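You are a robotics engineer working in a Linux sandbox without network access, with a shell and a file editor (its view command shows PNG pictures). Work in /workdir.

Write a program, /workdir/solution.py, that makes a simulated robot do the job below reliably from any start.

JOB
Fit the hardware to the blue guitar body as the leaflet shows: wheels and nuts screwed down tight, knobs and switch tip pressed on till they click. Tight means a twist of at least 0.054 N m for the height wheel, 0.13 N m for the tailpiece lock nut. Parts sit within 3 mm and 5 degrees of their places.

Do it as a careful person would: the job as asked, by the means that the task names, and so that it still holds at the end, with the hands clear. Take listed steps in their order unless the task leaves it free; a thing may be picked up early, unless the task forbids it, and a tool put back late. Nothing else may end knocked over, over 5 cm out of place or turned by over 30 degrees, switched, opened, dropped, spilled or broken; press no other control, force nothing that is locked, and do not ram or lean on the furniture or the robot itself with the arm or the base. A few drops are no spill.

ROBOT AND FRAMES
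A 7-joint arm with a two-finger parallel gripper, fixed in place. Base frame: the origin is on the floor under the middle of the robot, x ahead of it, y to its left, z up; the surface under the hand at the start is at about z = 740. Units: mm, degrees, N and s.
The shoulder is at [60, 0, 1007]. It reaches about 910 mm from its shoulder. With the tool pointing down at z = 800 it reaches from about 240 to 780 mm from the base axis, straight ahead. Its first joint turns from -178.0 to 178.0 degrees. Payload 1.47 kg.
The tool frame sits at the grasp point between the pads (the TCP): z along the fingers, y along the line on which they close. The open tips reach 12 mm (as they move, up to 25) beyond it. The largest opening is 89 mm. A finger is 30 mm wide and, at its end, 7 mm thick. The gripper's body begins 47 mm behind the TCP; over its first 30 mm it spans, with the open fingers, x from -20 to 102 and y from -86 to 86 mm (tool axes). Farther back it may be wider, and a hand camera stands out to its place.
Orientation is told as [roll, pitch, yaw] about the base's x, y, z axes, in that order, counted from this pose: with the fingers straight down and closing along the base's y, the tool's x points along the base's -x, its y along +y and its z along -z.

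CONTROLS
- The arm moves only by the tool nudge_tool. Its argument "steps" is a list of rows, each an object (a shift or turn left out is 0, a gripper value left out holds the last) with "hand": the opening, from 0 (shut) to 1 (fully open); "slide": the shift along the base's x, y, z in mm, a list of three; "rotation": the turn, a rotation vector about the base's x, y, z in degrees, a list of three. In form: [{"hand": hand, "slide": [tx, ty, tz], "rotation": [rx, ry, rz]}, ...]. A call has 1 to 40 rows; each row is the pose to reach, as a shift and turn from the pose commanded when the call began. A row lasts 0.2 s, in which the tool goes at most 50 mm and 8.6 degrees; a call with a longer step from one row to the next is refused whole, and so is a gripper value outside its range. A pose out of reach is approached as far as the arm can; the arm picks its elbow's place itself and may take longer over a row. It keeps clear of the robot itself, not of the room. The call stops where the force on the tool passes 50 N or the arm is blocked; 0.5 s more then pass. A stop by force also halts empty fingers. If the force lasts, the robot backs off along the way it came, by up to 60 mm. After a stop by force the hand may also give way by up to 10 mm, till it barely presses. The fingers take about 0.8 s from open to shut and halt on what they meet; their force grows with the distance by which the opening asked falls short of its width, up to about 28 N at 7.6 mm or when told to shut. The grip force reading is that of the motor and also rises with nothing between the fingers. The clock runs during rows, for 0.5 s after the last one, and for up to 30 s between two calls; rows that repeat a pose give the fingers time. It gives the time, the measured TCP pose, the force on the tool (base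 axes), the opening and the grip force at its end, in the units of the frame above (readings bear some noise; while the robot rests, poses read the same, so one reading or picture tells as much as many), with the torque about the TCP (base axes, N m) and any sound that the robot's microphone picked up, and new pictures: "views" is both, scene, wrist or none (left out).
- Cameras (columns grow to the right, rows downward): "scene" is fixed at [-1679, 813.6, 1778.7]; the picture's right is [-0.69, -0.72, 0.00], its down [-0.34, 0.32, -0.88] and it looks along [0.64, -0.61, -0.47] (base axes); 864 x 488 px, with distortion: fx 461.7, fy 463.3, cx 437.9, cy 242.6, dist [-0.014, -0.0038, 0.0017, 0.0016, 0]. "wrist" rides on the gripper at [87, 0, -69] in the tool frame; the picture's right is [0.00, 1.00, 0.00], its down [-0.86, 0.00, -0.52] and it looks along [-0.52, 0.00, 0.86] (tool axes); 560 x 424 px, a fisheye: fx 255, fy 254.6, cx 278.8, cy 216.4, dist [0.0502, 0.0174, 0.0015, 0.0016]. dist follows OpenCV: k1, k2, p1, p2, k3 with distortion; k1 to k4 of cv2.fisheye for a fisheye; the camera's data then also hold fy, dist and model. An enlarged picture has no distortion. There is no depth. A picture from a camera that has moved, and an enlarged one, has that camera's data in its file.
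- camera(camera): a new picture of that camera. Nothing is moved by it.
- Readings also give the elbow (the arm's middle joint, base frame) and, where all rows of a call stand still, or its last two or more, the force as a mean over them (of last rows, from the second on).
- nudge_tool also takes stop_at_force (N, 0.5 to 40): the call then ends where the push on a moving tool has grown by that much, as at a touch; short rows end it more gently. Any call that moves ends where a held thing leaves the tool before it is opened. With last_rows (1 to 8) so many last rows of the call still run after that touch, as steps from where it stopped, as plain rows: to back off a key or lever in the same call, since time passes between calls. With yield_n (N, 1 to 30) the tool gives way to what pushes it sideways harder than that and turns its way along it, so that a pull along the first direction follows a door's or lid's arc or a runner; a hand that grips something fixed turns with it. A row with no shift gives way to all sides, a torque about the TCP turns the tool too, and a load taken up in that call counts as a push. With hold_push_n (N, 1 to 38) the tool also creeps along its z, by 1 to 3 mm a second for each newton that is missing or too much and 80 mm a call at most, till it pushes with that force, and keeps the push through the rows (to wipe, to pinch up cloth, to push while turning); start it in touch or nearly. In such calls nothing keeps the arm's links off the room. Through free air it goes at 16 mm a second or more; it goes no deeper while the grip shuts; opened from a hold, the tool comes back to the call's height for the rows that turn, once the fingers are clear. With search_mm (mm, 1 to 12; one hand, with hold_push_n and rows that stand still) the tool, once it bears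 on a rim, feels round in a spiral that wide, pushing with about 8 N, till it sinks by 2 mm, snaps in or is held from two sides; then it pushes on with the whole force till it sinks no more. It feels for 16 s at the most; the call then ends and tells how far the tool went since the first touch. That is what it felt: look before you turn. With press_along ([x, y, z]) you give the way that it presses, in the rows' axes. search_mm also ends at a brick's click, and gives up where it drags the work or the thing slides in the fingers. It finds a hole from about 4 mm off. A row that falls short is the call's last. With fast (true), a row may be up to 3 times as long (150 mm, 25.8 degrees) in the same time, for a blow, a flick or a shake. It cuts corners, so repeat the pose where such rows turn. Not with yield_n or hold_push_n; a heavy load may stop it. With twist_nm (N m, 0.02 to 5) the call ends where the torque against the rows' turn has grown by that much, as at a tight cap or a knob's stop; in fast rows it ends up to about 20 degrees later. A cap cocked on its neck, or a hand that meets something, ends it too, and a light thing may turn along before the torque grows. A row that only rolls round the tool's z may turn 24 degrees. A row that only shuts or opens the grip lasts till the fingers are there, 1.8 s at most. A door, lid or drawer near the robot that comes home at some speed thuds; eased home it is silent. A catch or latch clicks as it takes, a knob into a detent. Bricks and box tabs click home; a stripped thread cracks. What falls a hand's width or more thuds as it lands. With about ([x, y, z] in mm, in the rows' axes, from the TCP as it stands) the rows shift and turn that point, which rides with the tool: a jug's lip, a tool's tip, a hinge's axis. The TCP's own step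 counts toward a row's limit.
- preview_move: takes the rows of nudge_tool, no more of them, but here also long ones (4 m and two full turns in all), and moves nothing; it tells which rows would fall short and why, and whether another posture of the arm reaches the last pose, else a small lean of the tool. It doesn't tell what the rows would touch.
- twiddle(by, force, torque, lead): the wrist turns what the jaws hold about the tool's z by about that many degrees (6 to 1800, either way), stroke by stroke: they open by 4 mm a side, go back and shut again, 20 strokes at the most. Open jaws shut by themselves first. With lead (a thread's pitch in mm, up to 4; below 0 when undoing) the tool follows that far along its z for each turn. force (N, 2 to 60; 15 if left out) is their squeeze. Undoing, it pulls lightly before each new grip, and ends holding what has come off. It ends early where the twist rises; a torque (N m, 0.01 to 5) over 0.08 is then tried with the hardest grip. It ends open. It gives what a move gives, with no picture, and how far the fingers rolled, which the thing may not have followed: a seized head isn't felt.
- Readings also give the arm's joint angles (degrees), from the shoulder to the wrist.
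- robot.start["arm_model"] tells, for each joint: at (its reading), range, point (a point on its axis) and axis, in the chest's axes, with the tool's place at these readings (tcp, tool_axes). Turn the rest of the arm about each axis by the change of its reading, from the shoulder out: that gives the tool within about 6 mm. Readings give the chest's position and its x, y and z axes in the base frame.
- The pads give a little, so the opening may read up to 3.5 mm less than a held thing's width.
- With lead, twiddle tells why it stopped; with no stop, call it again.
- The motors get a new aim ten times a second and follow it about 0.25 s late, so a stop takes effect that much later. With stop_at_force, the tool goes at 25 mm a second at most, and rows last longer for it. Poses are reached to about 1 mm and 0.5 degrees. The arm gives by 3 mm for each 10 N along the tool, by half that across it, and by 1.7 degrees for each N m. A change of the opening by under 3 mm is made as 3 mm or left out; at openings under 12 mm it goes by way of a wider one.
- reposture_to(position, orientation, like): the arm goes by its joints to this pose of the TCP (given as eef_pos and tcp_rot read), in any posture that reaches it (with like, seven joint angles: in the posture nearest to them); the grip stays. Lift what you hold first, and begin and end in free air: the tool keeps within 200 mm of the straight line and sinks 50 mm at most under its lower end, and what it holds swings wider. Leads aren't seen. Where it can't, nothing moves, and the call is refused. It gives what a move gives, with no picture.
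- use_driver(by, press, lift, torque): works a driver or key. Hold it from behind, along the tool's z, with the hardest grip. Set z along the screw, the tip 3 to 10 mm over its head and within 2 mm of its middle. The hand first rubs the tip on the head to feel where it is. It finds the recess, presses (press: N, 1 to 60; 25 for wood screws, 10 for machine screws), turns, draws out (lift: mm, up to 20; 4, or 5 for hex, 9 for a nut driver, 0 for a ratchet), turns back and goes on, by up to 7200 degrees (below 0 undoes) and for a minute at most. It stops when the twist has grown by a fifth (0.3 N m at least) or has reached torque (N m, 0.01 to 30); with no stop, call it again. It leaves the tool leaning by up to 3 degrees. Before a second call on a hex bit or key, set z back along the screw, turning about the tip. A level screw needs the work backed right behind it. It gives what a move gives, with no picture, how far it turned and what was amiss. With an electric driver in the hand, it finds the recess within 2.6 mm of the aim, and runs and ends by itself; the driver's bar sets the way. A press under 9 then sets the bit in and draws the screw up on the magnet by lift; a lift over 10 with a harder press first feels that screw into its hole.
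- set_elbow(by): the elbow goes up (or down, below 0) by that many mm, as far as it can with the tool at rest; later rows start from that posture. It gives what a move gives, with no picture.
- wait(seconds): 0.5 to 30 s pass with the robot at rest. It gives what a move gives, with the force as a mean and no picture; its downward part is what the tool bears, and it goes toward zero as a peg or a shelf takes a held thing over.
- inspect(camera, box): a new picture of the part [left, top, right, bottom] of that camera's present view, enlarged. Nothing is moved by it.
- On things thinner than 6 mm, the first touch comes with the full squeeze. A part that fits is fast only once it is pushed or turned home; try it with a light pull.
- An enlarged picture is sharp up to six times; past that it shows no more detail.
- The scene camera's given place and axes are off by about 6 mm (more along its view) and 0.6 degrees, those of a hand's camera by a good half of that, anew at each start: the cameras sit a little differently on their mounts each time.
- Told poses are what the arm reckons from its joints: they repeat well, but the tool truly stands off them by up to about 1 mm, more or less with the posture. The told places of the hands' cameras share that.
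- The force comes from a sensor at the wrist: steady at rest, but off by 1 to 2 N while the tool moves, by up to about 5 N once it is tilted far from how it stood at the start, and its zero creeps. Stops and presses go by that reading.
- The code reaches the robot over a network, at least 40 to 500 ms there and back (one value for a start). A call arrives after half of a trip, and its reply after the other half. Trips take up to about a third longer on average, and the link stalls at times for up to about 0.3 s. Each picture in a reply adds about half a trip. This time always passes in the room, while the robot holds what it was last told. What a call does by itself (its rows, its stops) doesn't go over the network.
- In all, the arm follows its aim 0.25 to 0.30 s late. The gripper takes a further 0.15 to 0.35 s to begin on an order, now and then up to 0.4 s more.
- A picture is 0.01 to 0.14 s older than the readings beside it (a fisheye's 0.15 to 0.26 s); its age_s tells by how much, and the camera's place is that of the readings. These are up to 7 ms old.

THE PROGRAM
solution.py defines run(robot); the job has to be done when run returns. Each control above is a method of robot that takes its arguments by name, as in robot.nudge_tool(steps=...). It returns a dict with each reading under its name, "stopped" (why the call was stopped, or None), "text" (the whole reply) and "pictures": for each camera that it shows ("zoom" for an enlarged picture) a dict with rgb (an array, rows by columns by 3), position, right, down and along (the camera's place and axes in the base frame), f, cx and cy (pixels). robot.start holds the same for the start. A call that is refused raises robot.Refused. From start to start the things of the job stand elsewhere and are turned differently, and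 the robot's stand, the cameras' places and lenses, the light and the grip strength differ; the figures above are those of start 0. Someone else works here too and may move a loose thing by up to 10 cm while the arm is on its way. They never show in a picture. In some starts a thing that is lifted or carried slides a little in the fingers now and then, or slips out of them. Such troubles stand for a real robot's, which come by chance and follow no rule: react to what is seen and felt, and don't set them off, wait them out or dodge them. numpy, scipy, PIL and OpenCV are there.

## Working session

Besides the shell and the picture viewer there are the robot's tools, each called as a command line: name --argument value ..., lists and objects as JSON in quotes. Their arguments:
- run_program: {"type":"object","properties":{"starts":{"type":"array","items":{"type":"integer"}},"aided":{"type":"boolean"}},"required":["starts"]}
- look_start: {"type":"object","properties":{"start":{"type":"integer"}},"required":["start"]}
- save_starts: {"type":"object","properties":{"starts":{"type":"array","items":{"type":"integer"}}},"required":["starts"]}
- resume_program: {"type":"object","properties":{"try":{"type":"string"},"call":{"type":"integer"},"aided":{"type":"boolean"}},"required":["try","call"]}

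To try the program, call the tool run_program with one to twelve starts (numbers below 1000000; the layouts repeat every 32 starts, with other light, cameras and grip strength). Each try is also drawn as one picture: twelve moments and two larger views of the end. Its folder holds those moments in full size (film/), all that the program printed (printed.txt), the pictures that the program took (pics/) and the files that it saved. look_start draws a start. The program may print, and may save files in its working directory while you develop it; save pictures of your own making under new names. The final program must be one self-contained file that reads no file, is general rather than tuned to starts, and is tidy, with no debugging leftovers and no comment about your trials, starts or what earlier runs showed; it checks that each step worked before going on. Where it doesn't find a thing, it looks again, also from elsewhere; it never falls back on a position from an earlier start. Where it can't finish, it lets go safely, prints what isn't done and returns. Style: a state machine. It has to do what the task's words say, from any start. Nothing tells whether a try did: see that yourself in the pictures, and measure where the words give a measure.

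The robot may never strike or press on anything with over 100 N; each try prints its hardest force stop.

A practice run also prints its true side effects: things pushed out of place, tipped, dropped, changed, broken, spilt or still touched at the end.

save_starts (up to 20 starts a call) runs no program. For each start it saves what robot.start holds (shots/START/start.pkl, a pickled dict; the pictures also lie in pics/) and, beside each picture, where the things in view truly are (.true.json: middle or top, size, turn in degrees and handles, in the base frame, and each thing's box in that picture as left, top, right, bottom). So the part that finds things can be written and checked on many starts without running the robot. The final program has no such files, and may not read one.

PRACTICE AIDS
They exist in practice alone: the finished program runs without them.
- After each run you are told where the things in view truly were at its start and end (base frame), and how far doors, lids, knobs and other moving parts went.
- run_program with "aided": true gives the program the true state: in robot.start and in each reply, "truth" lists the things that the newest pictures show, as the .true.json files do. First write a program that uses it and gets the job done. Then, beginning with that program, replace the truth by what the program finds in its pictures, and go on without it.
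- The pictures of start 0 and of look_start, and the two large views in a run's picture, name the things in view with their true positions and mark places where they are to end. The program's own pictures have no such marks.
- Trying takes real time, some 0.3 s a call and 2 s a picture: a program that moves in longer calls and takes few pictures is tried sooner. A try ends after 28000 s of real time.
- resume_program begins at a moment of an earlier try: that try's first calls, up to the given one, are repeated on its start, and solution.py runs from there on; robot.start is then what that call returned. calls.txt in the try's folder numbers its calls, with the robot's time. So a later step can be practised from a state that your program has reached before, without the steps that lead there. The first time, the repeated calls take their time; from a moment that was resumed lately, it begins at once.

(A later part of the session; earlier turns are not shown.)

run_program --starts '[12]' --aided true

```text
start 12: the program crashed; ended at 296 s after 139 calls; force stops 0; side effects: none; picture: runs/020_start12/film.png
truly, at the start (base frame, mm): gold humbucker middle [527.0, 368.0, 766.0], turned -156.0 degrees; pickup ring middle [436.0, 340.0, 764.0], turned -90.0 degrees; black humbucker middle [551.0, 260.0, 766.0], turned -90.0 degrees; pickup ring middle [436.0, 260.0, 764.0], turned -90.0 degrees; saddle bridge middle [319.0, 354.0, 760.0], turned 31.0 degrees; tailpiece middle [321.0, 270.0, 758.0], turned -90.0 degrees; tailpiece spacer middle [368.0, -340.0, 765.0], turned -90.0 degrees; tailpiece spacer middle [368.0, -395.0, 765.0], turned -90.0 degrees; switch ring middle [336.0, -465.0, 762.0], turned -90.0 degrees; height wheel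 middle [311.0, -340.0, 764.0], turned -90.0 degrees; tailpiece lock nut middle [326.0, -305.0, 758.0], turned 107.0 degrees; height wheel middle [311.0, -395.0, 764.0], turned -90.0 degrees; tailpiece lock nut middle [437.0, -385.0, 758.0], turned -40.0 degrees; amber speed knob middle [274.0, -402.0, 760.0], turned -1.0 degrees; amber speed knob middle [407.0, -332.0, 760.0], turned -46.0 degrees; black speed knob middle [455.0, -315.0, 760.0], turned -117.0 degrees
truly, at the end (base frame, mm): tailpiece spacer middle [368.0, -340.0, 765.0], turned -90.0 degrees; tailpiece spacer middle [368.0, -395.0, 765.0], turned -90.0 degrees; switch ring middle [336.0, -465.0, 762.0], turned -90.0 degrees; tailpiece lock nut middle [326.0, -305.0, 758.0], turned 107.0 degrees; height wheel middle [311.0, -395.0, 764.0], turned -90.0 degrees; tailpiece lock nut middle [437.0, -385.0, 758.0], turned -40.0 degrees; amber speed knob middle [348.0, -135.0, 806.0], turned -4.0 degrees; amber speed knob middle [407.0, -332.0, 760.0], turned -46.0 degrees; black speed knob middle [455.0, -315.0, 760.0], turned -117.0 degrees; switch tip middle [375.0, -431.0, 758.0], turned -95.0 degrees; care kit work board middle [466.0, -235.0, 576.0], turned -90.0 degrees; guitar body middle [435.0, -66.0, 788.0], turned -90.0 degrees; body work board middle [436.0, -65.0, 752.0], turned -90.0 degrees; red scrap dish middle [368.0, -300.0, 456.0], turned -90.0 degrees
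changed by as much as was asked; the commanded pose now lies on the row's line, as far along as the tool got"]
released | p [ 70.79 -87.63  39.28] F [-0.1  0.2 -0.1] T [-0.02 -0.01  0.  ] w 32.9 0.0 |  | 
after [ 70.87 -87.73  10.12]
top 17.811692872151923
  press 0 42.7 [0.6 0.3 2.3] []
  press 1 42.6 [0.8 0.8 4.1] []
  press 2 42.5 [-1.8  1.4  7.2] []
  press 3 42.5 [-1.2  1.9  9. ] []
  press 4 42.4 [-2.1  2.2 11.5] []
  press 5 42.4 [-3.2  2.8 14.1] []
  press 6 42.3 [-4.2  3.2 16.4] []
  press 7 41.3 [-4.6  3.5 17.1] ['heard: snap']
  press 8 41.3 [-5.2  4.  19.2] []
  press 9 41.3 [-6.1  4.2 21.7] []
  press 10 41.3 [-7.1  4.5 24. ] []
  press 11 41.2 [-8.7  3.  26.3] []
  press 12 41.0 [-9.8  3.2 28.7] []
  press 13 41.0 [-10.6   3.6  31.2] []
top 16.61200655320993
locate height wheel [ 0.45 -0.2   0.5 ] (np.float64(0.4464622433046722), np.float64(410.0))
at grasp | p [ 275.59 -125.4   -10.64] F [0.2 0.5 0.3] T [-0.07  0.03  0.01] w 27.6 0.0 |  | 
gripped | p [ 275.49 -125.5   -10.74] F [0.1 0.5 0.1] T [-0.07  0.01  0.  ] w 18.1 27.8 |  | 
in hand [ 0.07  0.2  25.4 ] [-0.53  0.11 25.39] [-0.01  0.02 -0.  ] (np.float64(0.6307719028153986), np.float64(143.0))
body seen [ 0.13 -0.36 -0.  ]
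off [ 0.04 -0.08 22.07]
[55.48 36.94  2.67]
twiddle | p [54.87 36.6  26.27] F [0.3 0.4 0. ] T [-0.05  0.05 -0.01] w 26.8 0.1 |  | fingers rolled: 1070.0 / strokes: 7
  twist [ 0.   -0.02  0.    0.   -0.02 -0.02 -0.01 -0.01 -0.01 -0.03  0.    0.   -0.01 -0.01]
released | p [54.77 36.6  26.17] F [0.4 0.6 0.2] T [-0.09  0.07 -0.01] w 26.0 0.1 |  | 
after [54.78 37.02  1.  ]
Traceback (most recent call last):
  File "solution.py", line 1077, in run
    for a in (0,120,240): views.append(sc.look(c+heading(a)*50+Z*150,ball(c,16),rel))
                                       ~~~~~~~^^^^^^^^^^^^^^^^^^^^^^^^^^^^^^^^^^^^^^
  File "solution.py", line 904, in look
    travel(self.arm, relief, tool)
    ~~~~~~^^^^^^^^^^^^^^^^^^^^^^^^
  File "solution.py", line 810, in travel
    arm.move(*way[:-1:3], way[-1], goal, opening=opening)
    ~~~~~~~~^^^^^^^^^^^^^^^^^^^^^^^^^^^^^^^^^^^^^^^^^^^^^
  File "solution.py", line 595, in move
    raise Trouble(f"the arm did not get where it was sent ({self.stopped})")
<run_path>.Trouble: the arm did not get where it was sent (None)
```

```bash
cd /workdir && W=260 ./pr 020 "^at grasp\|^released\|^body seen\|^gripped\|^locate" | head -20
```

```text
cal [435.95 -64.13 797.41] [ 0.05 -0.03 -89.83] [ 0.59 -0.46 -3.43] [-0.37 -0.06 -0.04] 0.72
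fingers [0.25 0.03 0. ] [ 86.6 0.05 -68.76] [ 0.4 0.49 -0. ]
in hand [ 0.27 -0.18 28.79] [-0.59 0.18 28.74] [ 0.05 -0.02 0. ] ((0.91), (137.0))
off [ 0.01 -0.53 14.6 ]
knob (0.7, 0) [ 0.43 1.12 12.3 ] [ 0.13 0.77 10.8 ] []
knob (0, 0.7) [ 0.03 -0.13 12.6 ] [ 0.53 -0.38 7.6 ] []
knob (-0.7, 0) [ 0.32 -1.18 12.4 ] [ 0.23 -0.68 8.1 ] []
knob (0, -0.7) [-0.97 0.43 12.7 ] [-0.67 0.57 11.1 ] []
knob (1.2, 0) [ 0.43 0.37 12.3 ] [ 0.13 0.17 10.2 ] []
knob (0, 1.2) [ 1.73 0.07 12.8 ] [ 1.73 0.47 10.8 ] []
knob (0, 0) [-0.37 0.47 12.9 ] [-0.17 0.17 10.5 ] []
[ 70.93 -87.73 10.5 ] ["row3 much as was asked; the commanded pose now lies on the row's line, as far along as the tool got"]
after [ 70.87 -87.73 10.12]
top 17.81
 press 0 42.7 [0.6 0.3 2.3] []
 press 1 42.6 [0.8 0.8 4.1] []
 press 2 42.5 [-1.8 1.4 7.2] []
 press 3 42.5 [-1.2 1.9 9. ] []
 press 4 42.4 [-2.1 2.2 11.5] []
 press 5 42.4 [-3.2 2.8 14.1] []
```

```bash
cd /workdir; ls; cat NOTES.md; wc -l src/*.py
```

```text
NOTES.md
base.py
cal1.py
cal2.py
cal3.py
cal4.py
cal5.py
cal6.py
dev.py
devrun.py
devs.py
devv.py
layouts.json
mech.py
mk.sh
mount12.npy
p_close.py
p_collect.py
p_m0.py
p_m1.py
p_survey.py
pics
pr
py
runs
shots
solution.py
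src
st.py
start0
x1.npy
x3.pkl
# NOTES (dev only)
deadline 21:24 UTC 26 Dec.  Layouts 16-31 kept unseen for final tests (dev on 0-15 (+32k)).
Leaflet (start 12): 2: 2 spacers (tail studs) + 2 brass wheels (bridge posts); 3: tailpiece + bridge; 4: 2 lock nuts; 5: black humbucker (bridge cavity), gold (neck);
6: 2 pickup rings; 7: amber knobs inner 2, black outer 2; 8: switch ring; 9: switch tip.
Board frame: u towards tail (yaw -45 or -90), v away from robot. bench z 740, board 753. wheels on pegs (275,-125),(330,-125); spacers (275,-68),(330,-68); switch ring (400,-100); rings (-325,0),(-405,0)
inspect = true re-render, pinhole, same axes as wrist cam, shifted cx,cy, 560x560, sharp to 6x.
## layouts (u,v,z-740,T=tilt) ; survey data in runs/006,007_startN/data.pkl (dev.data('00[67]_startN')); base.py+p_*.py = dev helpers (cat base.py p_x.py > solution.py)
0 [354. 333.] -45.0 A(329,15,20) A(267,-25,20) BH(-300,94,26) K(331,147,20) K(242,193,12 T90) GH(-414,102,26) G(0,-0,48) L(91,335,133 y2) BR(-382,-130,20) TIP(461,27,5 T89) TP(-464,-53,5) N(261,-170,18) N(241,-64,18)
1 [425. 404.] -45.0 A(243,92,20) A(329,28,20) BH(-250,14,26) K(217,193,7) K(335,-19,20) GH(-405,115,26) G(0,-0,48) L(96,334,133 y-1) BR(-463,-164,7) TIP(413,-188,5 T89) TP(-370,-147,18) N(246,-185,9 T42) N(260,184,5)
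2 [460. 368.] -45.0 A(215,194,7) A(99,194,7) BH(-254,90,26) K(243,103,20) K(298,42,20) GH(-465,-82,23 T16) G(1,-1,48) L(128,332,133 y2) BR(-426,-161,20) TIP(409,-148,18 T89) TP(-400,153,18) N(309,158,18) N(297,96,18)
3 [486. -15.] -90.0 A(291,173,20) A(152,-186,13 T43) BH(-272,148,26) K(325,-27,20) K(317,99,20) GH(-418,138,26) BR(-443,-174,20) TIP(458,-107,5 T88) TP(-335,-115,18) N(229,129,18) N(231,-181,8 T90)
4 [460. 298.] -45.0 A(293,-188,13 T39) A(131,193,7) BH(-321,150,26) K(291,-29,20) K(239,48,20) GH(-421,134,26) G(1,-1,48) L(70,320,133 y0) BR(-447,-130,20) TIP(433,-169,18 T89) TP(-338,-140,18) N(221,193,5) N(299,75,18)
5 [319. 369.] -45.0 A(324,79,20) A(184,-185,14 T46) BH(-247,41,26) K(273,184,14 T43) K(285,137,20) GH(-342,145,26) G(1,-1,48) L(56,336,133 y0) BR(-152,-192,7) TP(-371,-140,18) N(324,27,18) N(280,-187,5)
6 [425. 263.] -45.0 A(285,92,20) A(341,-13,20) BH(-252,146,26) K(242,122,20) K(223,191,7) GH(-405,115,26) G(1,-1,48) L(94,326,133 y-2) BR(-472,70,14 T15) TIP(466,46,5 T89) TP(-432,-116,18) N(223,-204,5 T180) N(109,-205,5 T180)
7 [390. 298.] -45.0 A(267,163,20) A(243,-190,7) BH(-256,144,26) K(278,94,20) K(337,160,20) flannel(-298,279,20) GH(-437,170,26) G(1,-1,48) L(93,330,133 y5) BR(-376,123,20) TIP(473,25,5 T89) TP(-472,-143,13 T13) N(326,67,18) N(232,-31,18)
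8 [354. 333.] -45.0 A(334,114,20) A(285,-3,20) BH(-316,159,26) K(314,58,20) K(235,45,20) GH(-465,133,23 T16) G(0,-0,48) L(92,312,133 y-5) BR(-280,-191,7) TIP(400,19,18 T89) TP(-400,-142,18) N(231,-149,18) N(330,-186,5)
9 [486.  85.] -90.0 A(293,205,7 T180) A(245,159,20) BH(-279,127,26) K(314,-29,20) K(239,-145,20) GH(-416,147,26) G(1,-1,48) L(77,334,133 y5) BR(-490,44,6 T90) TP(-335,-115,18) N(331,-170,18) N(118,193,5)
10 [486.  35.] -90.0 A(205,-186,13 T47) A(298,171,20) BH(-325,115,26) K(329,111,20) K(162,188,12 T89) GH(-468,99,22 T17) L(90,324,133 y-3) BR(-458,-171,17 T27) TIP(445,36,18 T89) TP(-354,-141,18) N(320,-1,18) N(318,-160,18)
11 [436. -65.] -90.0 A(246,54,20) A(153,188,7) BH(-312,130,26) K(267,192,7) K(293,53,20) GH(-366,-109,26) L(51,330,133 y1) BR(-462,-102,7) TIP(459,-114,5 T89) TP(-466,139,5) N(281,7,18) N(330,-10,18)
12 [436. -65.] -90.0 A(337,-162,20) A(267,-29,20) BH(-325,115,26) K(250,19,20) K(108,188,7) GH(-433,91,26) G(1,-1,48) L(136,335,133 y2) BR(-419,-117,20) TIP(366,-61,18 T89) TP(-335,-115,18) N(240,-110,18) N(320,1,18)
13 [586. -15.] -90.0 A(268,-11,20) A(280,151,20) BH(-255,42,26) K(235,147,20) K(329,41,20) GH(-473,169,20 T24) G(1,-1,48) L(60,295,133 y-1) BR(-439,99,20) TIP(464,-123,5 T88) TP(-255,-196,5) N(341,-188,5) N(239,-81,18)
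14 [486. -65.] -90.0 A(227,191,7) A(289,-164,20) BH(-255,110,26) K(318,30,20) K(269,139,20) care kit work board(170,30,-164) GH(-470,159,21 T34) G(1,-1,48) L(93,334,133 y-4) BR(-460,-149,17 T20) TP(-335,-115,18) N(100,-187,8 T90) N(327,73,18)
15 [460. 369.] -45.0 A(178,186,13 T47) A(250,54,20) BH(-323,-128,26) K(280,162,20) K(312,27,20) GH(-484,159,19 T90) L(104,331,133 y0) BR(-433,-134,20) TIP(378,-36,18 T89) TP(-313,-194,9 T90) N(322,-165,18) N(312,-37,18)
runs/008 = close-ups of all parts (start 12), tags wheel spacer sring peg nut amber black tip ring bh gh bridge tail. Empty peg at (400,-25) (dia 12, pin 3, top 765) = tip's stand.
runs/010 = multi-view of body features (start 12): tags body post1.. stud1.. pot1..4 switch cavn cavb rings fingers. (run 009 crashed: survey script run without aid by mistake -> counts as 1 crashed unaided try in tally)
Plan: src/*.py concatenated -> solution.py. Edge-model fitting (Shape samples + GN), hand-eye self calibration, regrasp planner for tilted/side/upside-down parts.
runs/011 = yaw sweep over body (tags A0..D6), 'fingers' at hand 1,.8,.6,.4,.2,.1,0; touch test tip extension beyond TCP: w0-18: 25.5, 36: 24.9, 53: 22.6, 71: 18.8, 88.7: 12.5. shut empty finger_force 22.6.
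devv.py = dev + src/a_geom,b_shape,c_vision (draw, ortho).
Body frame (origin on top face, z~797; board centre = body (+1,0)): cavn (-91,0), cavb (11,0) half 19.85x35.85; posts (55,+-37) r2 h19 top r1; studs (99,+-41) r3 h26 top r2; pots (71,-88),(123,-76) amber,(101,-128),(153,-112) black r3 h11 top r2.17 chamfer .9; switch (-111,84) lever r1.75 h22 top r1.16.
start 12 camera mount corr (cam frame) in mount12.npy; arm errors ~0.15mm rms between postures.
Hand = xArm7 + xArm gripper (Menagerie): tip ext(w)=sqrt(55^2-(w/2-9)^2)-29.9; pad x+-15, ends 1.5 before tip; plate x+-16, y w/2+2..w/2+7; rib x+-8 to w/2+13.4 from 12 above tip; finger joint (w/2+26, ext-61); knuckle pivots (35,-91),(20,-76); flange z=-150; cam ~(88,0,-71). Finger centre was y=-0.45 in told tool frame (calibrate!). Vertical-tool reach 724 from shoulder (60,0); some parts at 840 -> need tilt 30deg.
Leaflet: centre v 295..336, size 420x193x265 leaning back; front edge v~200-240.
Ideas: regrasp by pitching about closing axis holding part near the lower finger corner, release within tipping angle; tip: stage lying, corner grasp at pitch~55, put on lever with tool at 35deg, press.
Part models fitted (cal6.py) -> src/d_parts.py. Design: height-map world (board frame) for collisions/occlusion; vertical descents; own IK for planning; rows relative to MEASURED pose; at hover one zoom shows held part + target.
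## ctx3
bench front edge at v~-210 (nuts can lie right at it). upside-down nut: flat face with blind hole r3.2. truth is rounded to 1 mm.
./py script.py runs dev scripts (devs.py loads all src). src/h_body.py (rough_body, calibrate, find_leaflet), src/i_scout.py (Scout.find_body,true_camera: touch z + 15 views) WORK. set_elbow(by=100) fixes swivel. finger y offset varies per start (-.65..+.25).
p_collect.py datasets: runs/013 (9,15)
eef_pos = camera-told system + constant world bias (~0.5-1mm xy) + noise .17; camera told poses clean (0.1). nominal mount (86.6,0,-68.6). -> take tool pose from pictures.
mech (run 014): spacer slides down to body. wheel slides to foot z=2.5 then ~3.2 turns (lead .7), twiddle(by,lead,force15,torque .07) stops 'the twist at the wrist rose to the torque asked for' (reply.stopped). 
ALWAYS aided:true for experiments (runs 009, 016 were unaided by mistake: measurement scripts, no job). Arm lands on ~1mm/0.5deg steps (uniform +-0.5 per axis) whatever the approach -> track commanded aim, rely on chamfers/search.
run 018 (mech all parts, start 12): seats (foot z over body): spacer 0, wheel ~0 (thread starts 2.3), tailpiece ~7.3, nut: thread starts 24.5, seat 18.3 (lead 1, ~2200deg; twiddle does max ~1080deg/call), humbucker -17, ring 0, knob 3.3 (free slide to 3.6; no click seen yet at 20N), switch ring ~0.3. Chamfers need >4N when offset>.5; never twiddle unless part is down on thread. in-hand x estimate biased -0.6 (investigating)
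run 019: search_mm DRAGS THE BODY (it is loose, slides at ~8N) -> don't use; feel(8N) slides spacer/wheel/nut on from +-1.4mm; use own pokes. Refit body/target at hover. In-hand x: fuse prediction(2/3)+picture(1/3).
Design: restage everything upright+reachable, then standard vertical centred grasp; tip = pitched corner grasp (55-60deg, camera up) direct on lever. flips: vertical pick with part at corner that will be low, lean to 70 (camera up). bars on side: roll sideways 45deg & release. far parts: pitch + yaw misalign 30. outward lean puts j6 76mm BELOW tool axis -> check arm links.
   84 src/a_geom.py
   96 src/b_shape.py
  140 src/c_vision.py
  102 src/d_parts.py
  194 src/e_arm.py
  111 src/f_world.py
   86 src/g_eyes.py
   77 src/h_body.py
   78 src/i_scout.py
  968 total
```

```bash
cd /workdir; cat src/a_geom.py src/b_shape.py src/c_vision.py
```

```text
import functools
import math

import cv2
import numpy as np
from scipy.spatial import ConvexHull
from scipy.spatial.transform import Rotation

# ---------------------------------------------------------------- geometry

X, Y, Z = np.eye(3)


def unit(v):
    v = np.asarray(v, float)
    return v / (np.linalg.norm(v, axis=-1, keepdims=True) + 1e-12)


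def spin(vector):
    """Rotation matrix of a rotation vector in radians."""
    return cv2.Rodrigues(np.asarray(vector, float))[0]


def turn(axis, degrees):
    return spin(unit(axis) * math.radians(degrees))


def turn_vector(R):
    """Rotation vector of a matrix, in degrees."""
    return Rotation.from_matrix(R).as_rotvec(degrees=True)


def angle(a, b):
    return math.degrees(math.acos(np.clip(unit(a) @ unit(b), -1, 1)))


def swing(a, b):
    """The shortest rotation that takes direction a to direction b."""
    axis = np.cross(a, b)
    if np.linalg.norm(axis) < 1e-9:
        axis = np.cross(a, X if abs(unit(a)[0]) < 0.9 else Y)
    return turn(axis, angle(a, b))


def bearing(v):
    return math.degrees(math.atan2(v[1], v[0]))


def heading(degrees):
    return np.array([math.cos(math.radians(degrees)), math.sin(math.radians(degrees)), 0.0])


def wrap(degrees):
    return (degrees + 180) % 360 - 180


class Pose:
    """A rigid placement: axes R and origin p."""

    def __init__(self, p=(0, 0, 0), R=np.eye(3)):
        self.p, self.R = np.array(p, float), np.array(R, float)

    def __matmul__(self, other):
        if isinstance(other, Pose):
            return Pose(self.R @ other.p + self.p, self.R @ other.R)
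        return np.asarray(other, float) @ self.R.T + self.p

    def inverse(self):
        return Pose(-self.R.T @ self.p, self.R.T)

    def local(self, points):
        return (np.asarray(points, float) - self.p) @ self.R

    def shifted(self, by):
        return Pose(self.p + by, self.R)

    def turned(self, R, about):
        return Pose(about + R @ (self.p - about), R @ self.R)

    @property
    def axis(self):
        return self.R[:, 2]


# ---------------------------------------------------------------- shapes


class Edges:
    """Points on a shape's edges, with tangents and the normals of the two faces that meet there.

    Each shows where it is part of the outline; one with a crease weight also shows on the inside.
    """

    def __init__(self, rows):
        self.rows = rows = np.asarray(rows, float).reshape(-1, 13)
        self.point, self.tangent = rows[:, 0:3], rows[:, 3:6]
        self.face1, self.face2, self.crease = rows[:, 6:9], rows[:, 9:12], rows[:, 12]

    def __add__(self, other):
        return Edges(np.vstack([self.rows, other.rows]))

    def placed(self, pose):
        turned = [v @ pose.R.T for v in (self.tangent, self.face1, self.face2)]
        return Edges(np.column_stack([pose @ self.point, *turned, self.crease]))


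def rounded_path(half, sides):
    """Points round a rectangle (which may shrink to a line or a point), with outward normals."""
    angles = (np.arange(sides) * 360 / sides).reshape(4, -1)
    points, normals = [], []
    for quarter, sign in zip(angles, ((1, 1), (-1, 1), (-1, -1), (1, -1))):
        for a in [*quarter, quarter[0] + 90]:
            points.append([sign[0] * half[0], sign[1] * half[1], 0.0])
            normals.append(heading(a))
    return np.array(points), np.array(normals)


def swept_edges(path, normals, profile, pitch, upright=0.0):
    """Edges of a profile of (offset, height, crease) points swept round a closed path."""
    rings = [path + r * normals + z * Z for r, z, _ in profile]
    along = np.roll(rings[int(np.argmax([r for r, _, _ in profile]))], -1, 0)
    along = along - rings[int(np.argmax([r for r, _, _ in profile]))]
    keep = np.linalg.norm(along, axis=1) > 1e-6
    outward = unit(np.cross(along[keep], Z))
    slopes = [(0.0, -1.0)] + [unit([b[1] - a[1], a[0] - b[0]]) for a, b in zip(profile, profile[1:])] + [(0.0, 1.0)]
    faces = [outward * nr + nz * Z for nr, nz in slopes]
    rows = []
    for k, ring in enumerate(rings):
        start, step = ring[keep], np.roll(ring, -1, 0)[keep] - ring[keep]
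        ends = np.cumsum(np.linalg.norm(step, axis=1))
        count = max(12, int(ends[-1] / pitch))
        for s in (np.arange(count) + 0.5) * ends[-1] / count:
            i = int(np.searchsorted(ends, s))
            at = start[i] + step[i] - unit(step[i]) * (ends[i] - s)
            rows.append([*at, *unit(step[i]), *faces[k][i], *faces[k + 1][i], profile[k][2]])
        if k + 1 < len(rings) and profile[k + 1][1] != profile[k][1]:
            rise = rings[k + 1][keep] - start
            count = int(np.linalg.norm(rise[0]) / pitch + 0.3)
            for i in range(len(start)):
                for s in (np.arange(count) + 0.5) / max(count, 1):
                    rows.append([*(start[i] + s * rise[i]), *unit(rise[i]), *faces[k + 1][i], *faces[k + 1][i - 1], upright])
    return Edges(rows)


def marking(at, radius, half=(0, 0), facing=1, pitch=1.2, weight=1.0):
    """A closed line drawn on a flat face that looks up (facing 1) or down (-1)."""
    edges = swept_edges(*rounded_path(half, 32), [(radius, 0, weight)], pitch).placed(Pose(at))
    edges.face1[:] = edges.face2[:] = facing * Z
    return edges


class Solid:
    """A profile of (radius, height, crease) points swept round a rectangle of the given half sizes."""

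    def __init__(self, profile, half=(0, 0), at=(0, 0, 0), sides=32):
        self.profile, self.half, self.at, self.sides = profile, np.array(half, float), np.array(at, float), sides
        self.radii, self.heights = np.array(profile, float)[:, :2].T

    def edges(self, pitch):
        return swept_edges(*rounded_path(self.half, self.sides), self.profile, pitch).placed(Pose(self.at))

    def distance(self, points):
        """About how far points lie outside (below 0: inside)."""
        q = points - self.at
        over = np.abs(q[..., :2]) - self.half
        side = np.linalg.norm(np.maximum(over, 0), axis=-1) + np.minimum(over.max(-1), 0)
        side = side - np.interp(q[..., 2], self.heights, self.radii)
        end = np.maximum(self.heights[0] - q[..., 2], q[..., 2] - self.heights[-1])
        return np.hypot(np.maximum(side, 0), np.maximum(end, 0)) + np.minimum(np.maximum(side, end), 0)

    def hull(self):
        path, normals = rounded_path(self.half, 24)
        return np.vstack([path + r * normals + z * Z for r, z, _ in self.profile]) + self.at


def block(low, high):
    low, high = np.array(low, float), np.array(high, float)
    return Solid([(0.01, low[2], 1), (0.01, high[2], 1)], (high - low)[:2] / 2, [*(low + high)[:2] / 2, 0])


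# ---------------------------------------------------------------- pictures and edge fitting


def sample(image, uv):
    """Values of an image at an array of pixel positions."""
    flat = np.asarray(uv, np.float32).reshape(-1, 2)
    padded = np.vstack([flat, np.zeros((-len(flat) % 512 + 512, 2), np.float32)]).reshape(-1, 512, 2)
    values = cv2.remap(image, padded, None, cv2.INTER_LINEAR, borderMode=cv2.BORDER_CONSTANT)
    return values.reshape(-1, *image.shape[2:])[:len(flat)].reshape(*uv.shape[:-1], *image.shape[2:])


class View:
    """An enlarged picture (a pinhole one) with its camera, and where its edges are."""

    def __init__(self, picture, seat, mount, opening):
        self.rgb = np.ascontiguousarray(picture["rgb"])
        self.f, self.centre = picture["f"], np.array([picture["cx"], picture["cy"]])
        axes = np.array([picture["right"], picture["down"], picture["along"]]).T
        self.told = Pose(picture["position"], Rotation.from_matrix(axes).as_matrix())
        self.camera, self.tool, self.opening = self.told @ mount, self.told @ seat.inverse(), opening
        self.tensors = {}

    def project(self, points):
        q = self.camera.local(points)
        return self.centre + self.f * q[..., :2] / np.maximum(q[..., 2:], 1.0)

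    def on_level(self, uv, z):
        """Where the rays through pixels meet the level z."""
        flat = (np.asarray(uv, float) - self.centre) / self.f
        rays = np.concatenate([flat, np.ones_like(flat[..., :1])], -1) @ self.camera.R.T
        return self.camera.p + rays * (z - self.camera.p[2]) / np.minimum(rays[..., 2:], -1e-3)

    def scale(self, point):
        """Pixels for each millimetre at a point."""
        return self.f / max(self.camera.local(point)[2], 1.0)

    def shows(self, uv):
        return ((uv > 3) & (uv < np.subtract(self.rgb.shape[1::-1], 4))).all(-1)

    def behind_hand(self, points):
        return behind_hand(self.tool.local(points), self.tool.local(self.camera.p), self.opening)

    def tensor(self, blur):
        """Colour gradients as (xx - yy, 2 xy), in units of the weakest edge that counts."""
        if blur not in self.tensors:
            image = cv2.GaussianBlur(np.sqrt(self.rgb.astype(np.float32) + 12), (0, 0), blur)
            gx, gy = (cv2.Sobel(image, cv2.CV_32F, *d) * blur / 8 for d in ((1, 0), (0, 1)))
            floor = 3.0 * math.sqrt(np.percentile((gx * gx + gy * gy).sum(2)[::3, ::3], 35)) + 0.1
            self.tensors[blur] = np.dstack([(gx * gx - gy * gy).sum(2), 2 * (gx * gy).sum(2)]) / floor ** 2
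        return self.tensors[blur]

    def contrast(self, uv, normal, blur):
        """Strength of the edge across the given normals at pixels."""
        t = sample(self.tensor(blur), uv)
        nx, ny = normal[..., 0], normal[..., 1]
        along = t[..., 0] * (nx * nx - ny * ny) + t[..., 1] * 2 * nx * ny
        return np.sqrt(np.maximum(3 * along - 2 * np.hypot(t[..., 0], t[..., 1]), 0))


def facing_edges(edges, pose, view):
    """Which edge points would show from a view if nothing stood before them, with their weights."""
    sight = unit(pose.local(view.camera.p) - edges.point)
    a, b = (sight * edges.face1).sum(1), (sight * edges.face2).sum(1)
    weight = np.where(a * b < 0, 1.0, edges.crease * (np.minimum(a, b) > 0.12))
    weight *= np.abs((sight * edges.tangent).sum(1)) < 0.96
    index = np.flatnonzero(weight)
    return index, weight[index]


def match_edges(edges, pose, view, reach, hidden=None):
    """For each edge point that shows: where it is, its normal in the picture, and the way to the best edge near it."""
    index, weight = facing_edges(edges, pose, view)
    points = pose @ edges.point[index]
    uv = view.project(points)
    along = view.project(points + 0.2 * edges.tangent[index] @ pose.R.T) - uv
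    normal = unit(along[:, ::-1] * [1, -1])
    keep = view.shows(uv)
    if hidden is not None and keep.any():
        keep[keep] = ~hidden(points[keep], view)
    points, uv, normal, weight = points[keep], uv[keep], normal[keep], weight[keep]
    scale = view.scale(points.mean(0)) if len(points) else 1.0
    span = max(reach * scale, 2.5)
    blur = 1.2 if span < 14 else 2.4
    steps = np.linspace(-span, span, 2 * int(span / blur * 1.3 + 1) + 1)
    strength = view.contrast(uv[:, None] + steps[:, None] * normal[:, None], normal[:, None], blur)
    left, mid, right = strength[:, :-2], strength[:, 1:-1], strength[:, 2:]
    merit = (mid >= left) * (mid > right) * mid ** 2 / (mid ** 2 + 1.5) * (1 + 0.1 * np.log1p(mid))
    merit *= 1 - 0.6 * np.abs(steps[1:-1]) / span
    rows, best = np.arange(len(points)), merit.argmax(1)
    l, m, r = left[rows, best], mid[rows, best], right[rows, best]
    gap = steps[best + 1] + (steps[1] - steps[0]) * np.clip(0.5 * (l - r) / (l - 2 * m + r - 1e-9), -0.5, 0.5)
    found = (merit[rows, best] > 0) * m ** 2 / (m ** 2 + 1.5)
    return points, normal, gap, found, weight, scale


def edge_equations(points, normal, view, about):
    """How each gap closes as the shape moves (shift, turn about a point) and as the camera does."""
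    q = view.camera.local(points)
    pull = np.column_stack([normal, -(normal * q[:, :2]).sum(1) / q[:, 2]]) * view.f / q[:, 2:]
    world = pull @ view.camera.R.T
    return np.hstack([world, np.cross(points - about, world)]), -np.hstack([pull, np.cross(q, pull)])


def trust(gap, found, weight, reach, scale):
    """Weights of matched edges, such that stray ones count for little."""
    spread = max(0.35 * reach * scale, 0.7)
    return weight * found / (1 + (gap / spread) ** 2) ** 2 / spread ** 2


def fit_pose(edges, pose, views, reaches, slack, hidden=None, prior=None):
    """Moves a shape till its edges lie on those in the views.

    slack: how far (mm along, degrees about the base axes) the pose is thought to be from the prior.
    """
    prior = prior or pose
    stiffness = 8 / np.r_[slack[:3], np.radians(slack[3:])] ** 2
    for reach in reaches:
        off = np.r_[prior.p - pose.p, np.radians(turn_vector(prior.R @ pose.R.T))]
        H, g = np.diag(stiffness), stiffness * off
        for view in views:
            points, normal, gap, found, weight, scale = match_edges(edges, pose, view, reach, hidden)
            J = edge_equations(points, normal, view, pose.p)[0]
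            w = trust(gap, found, weight, reach, scale)
            H += J.T @ (J * w[:, None])
            g += J.T @ (w * gap)
        step = np.linalg.solve(H, g)
        pose = Pose(pose.p + step[:3], spin(step[3:]) @ pose.R)
    return pose


def agreement(edges, pose, views, hidden=None, within=0.3):
    """The share of a shape's visible edges that the views show, and how many points that rests on."""
    good = total = 0.0
    for view in views:
        _, _, gap, found, weight, scale = match_edges(edges, pose, view, 3 * within, hidden)
        good += (weight * np.minimum(1.25 * found, 1) / (1 + (gap / max(within * scale, 1.0)) ** 4)).sum()
        total += weight.sum()
    return good / (total + 5), total
```

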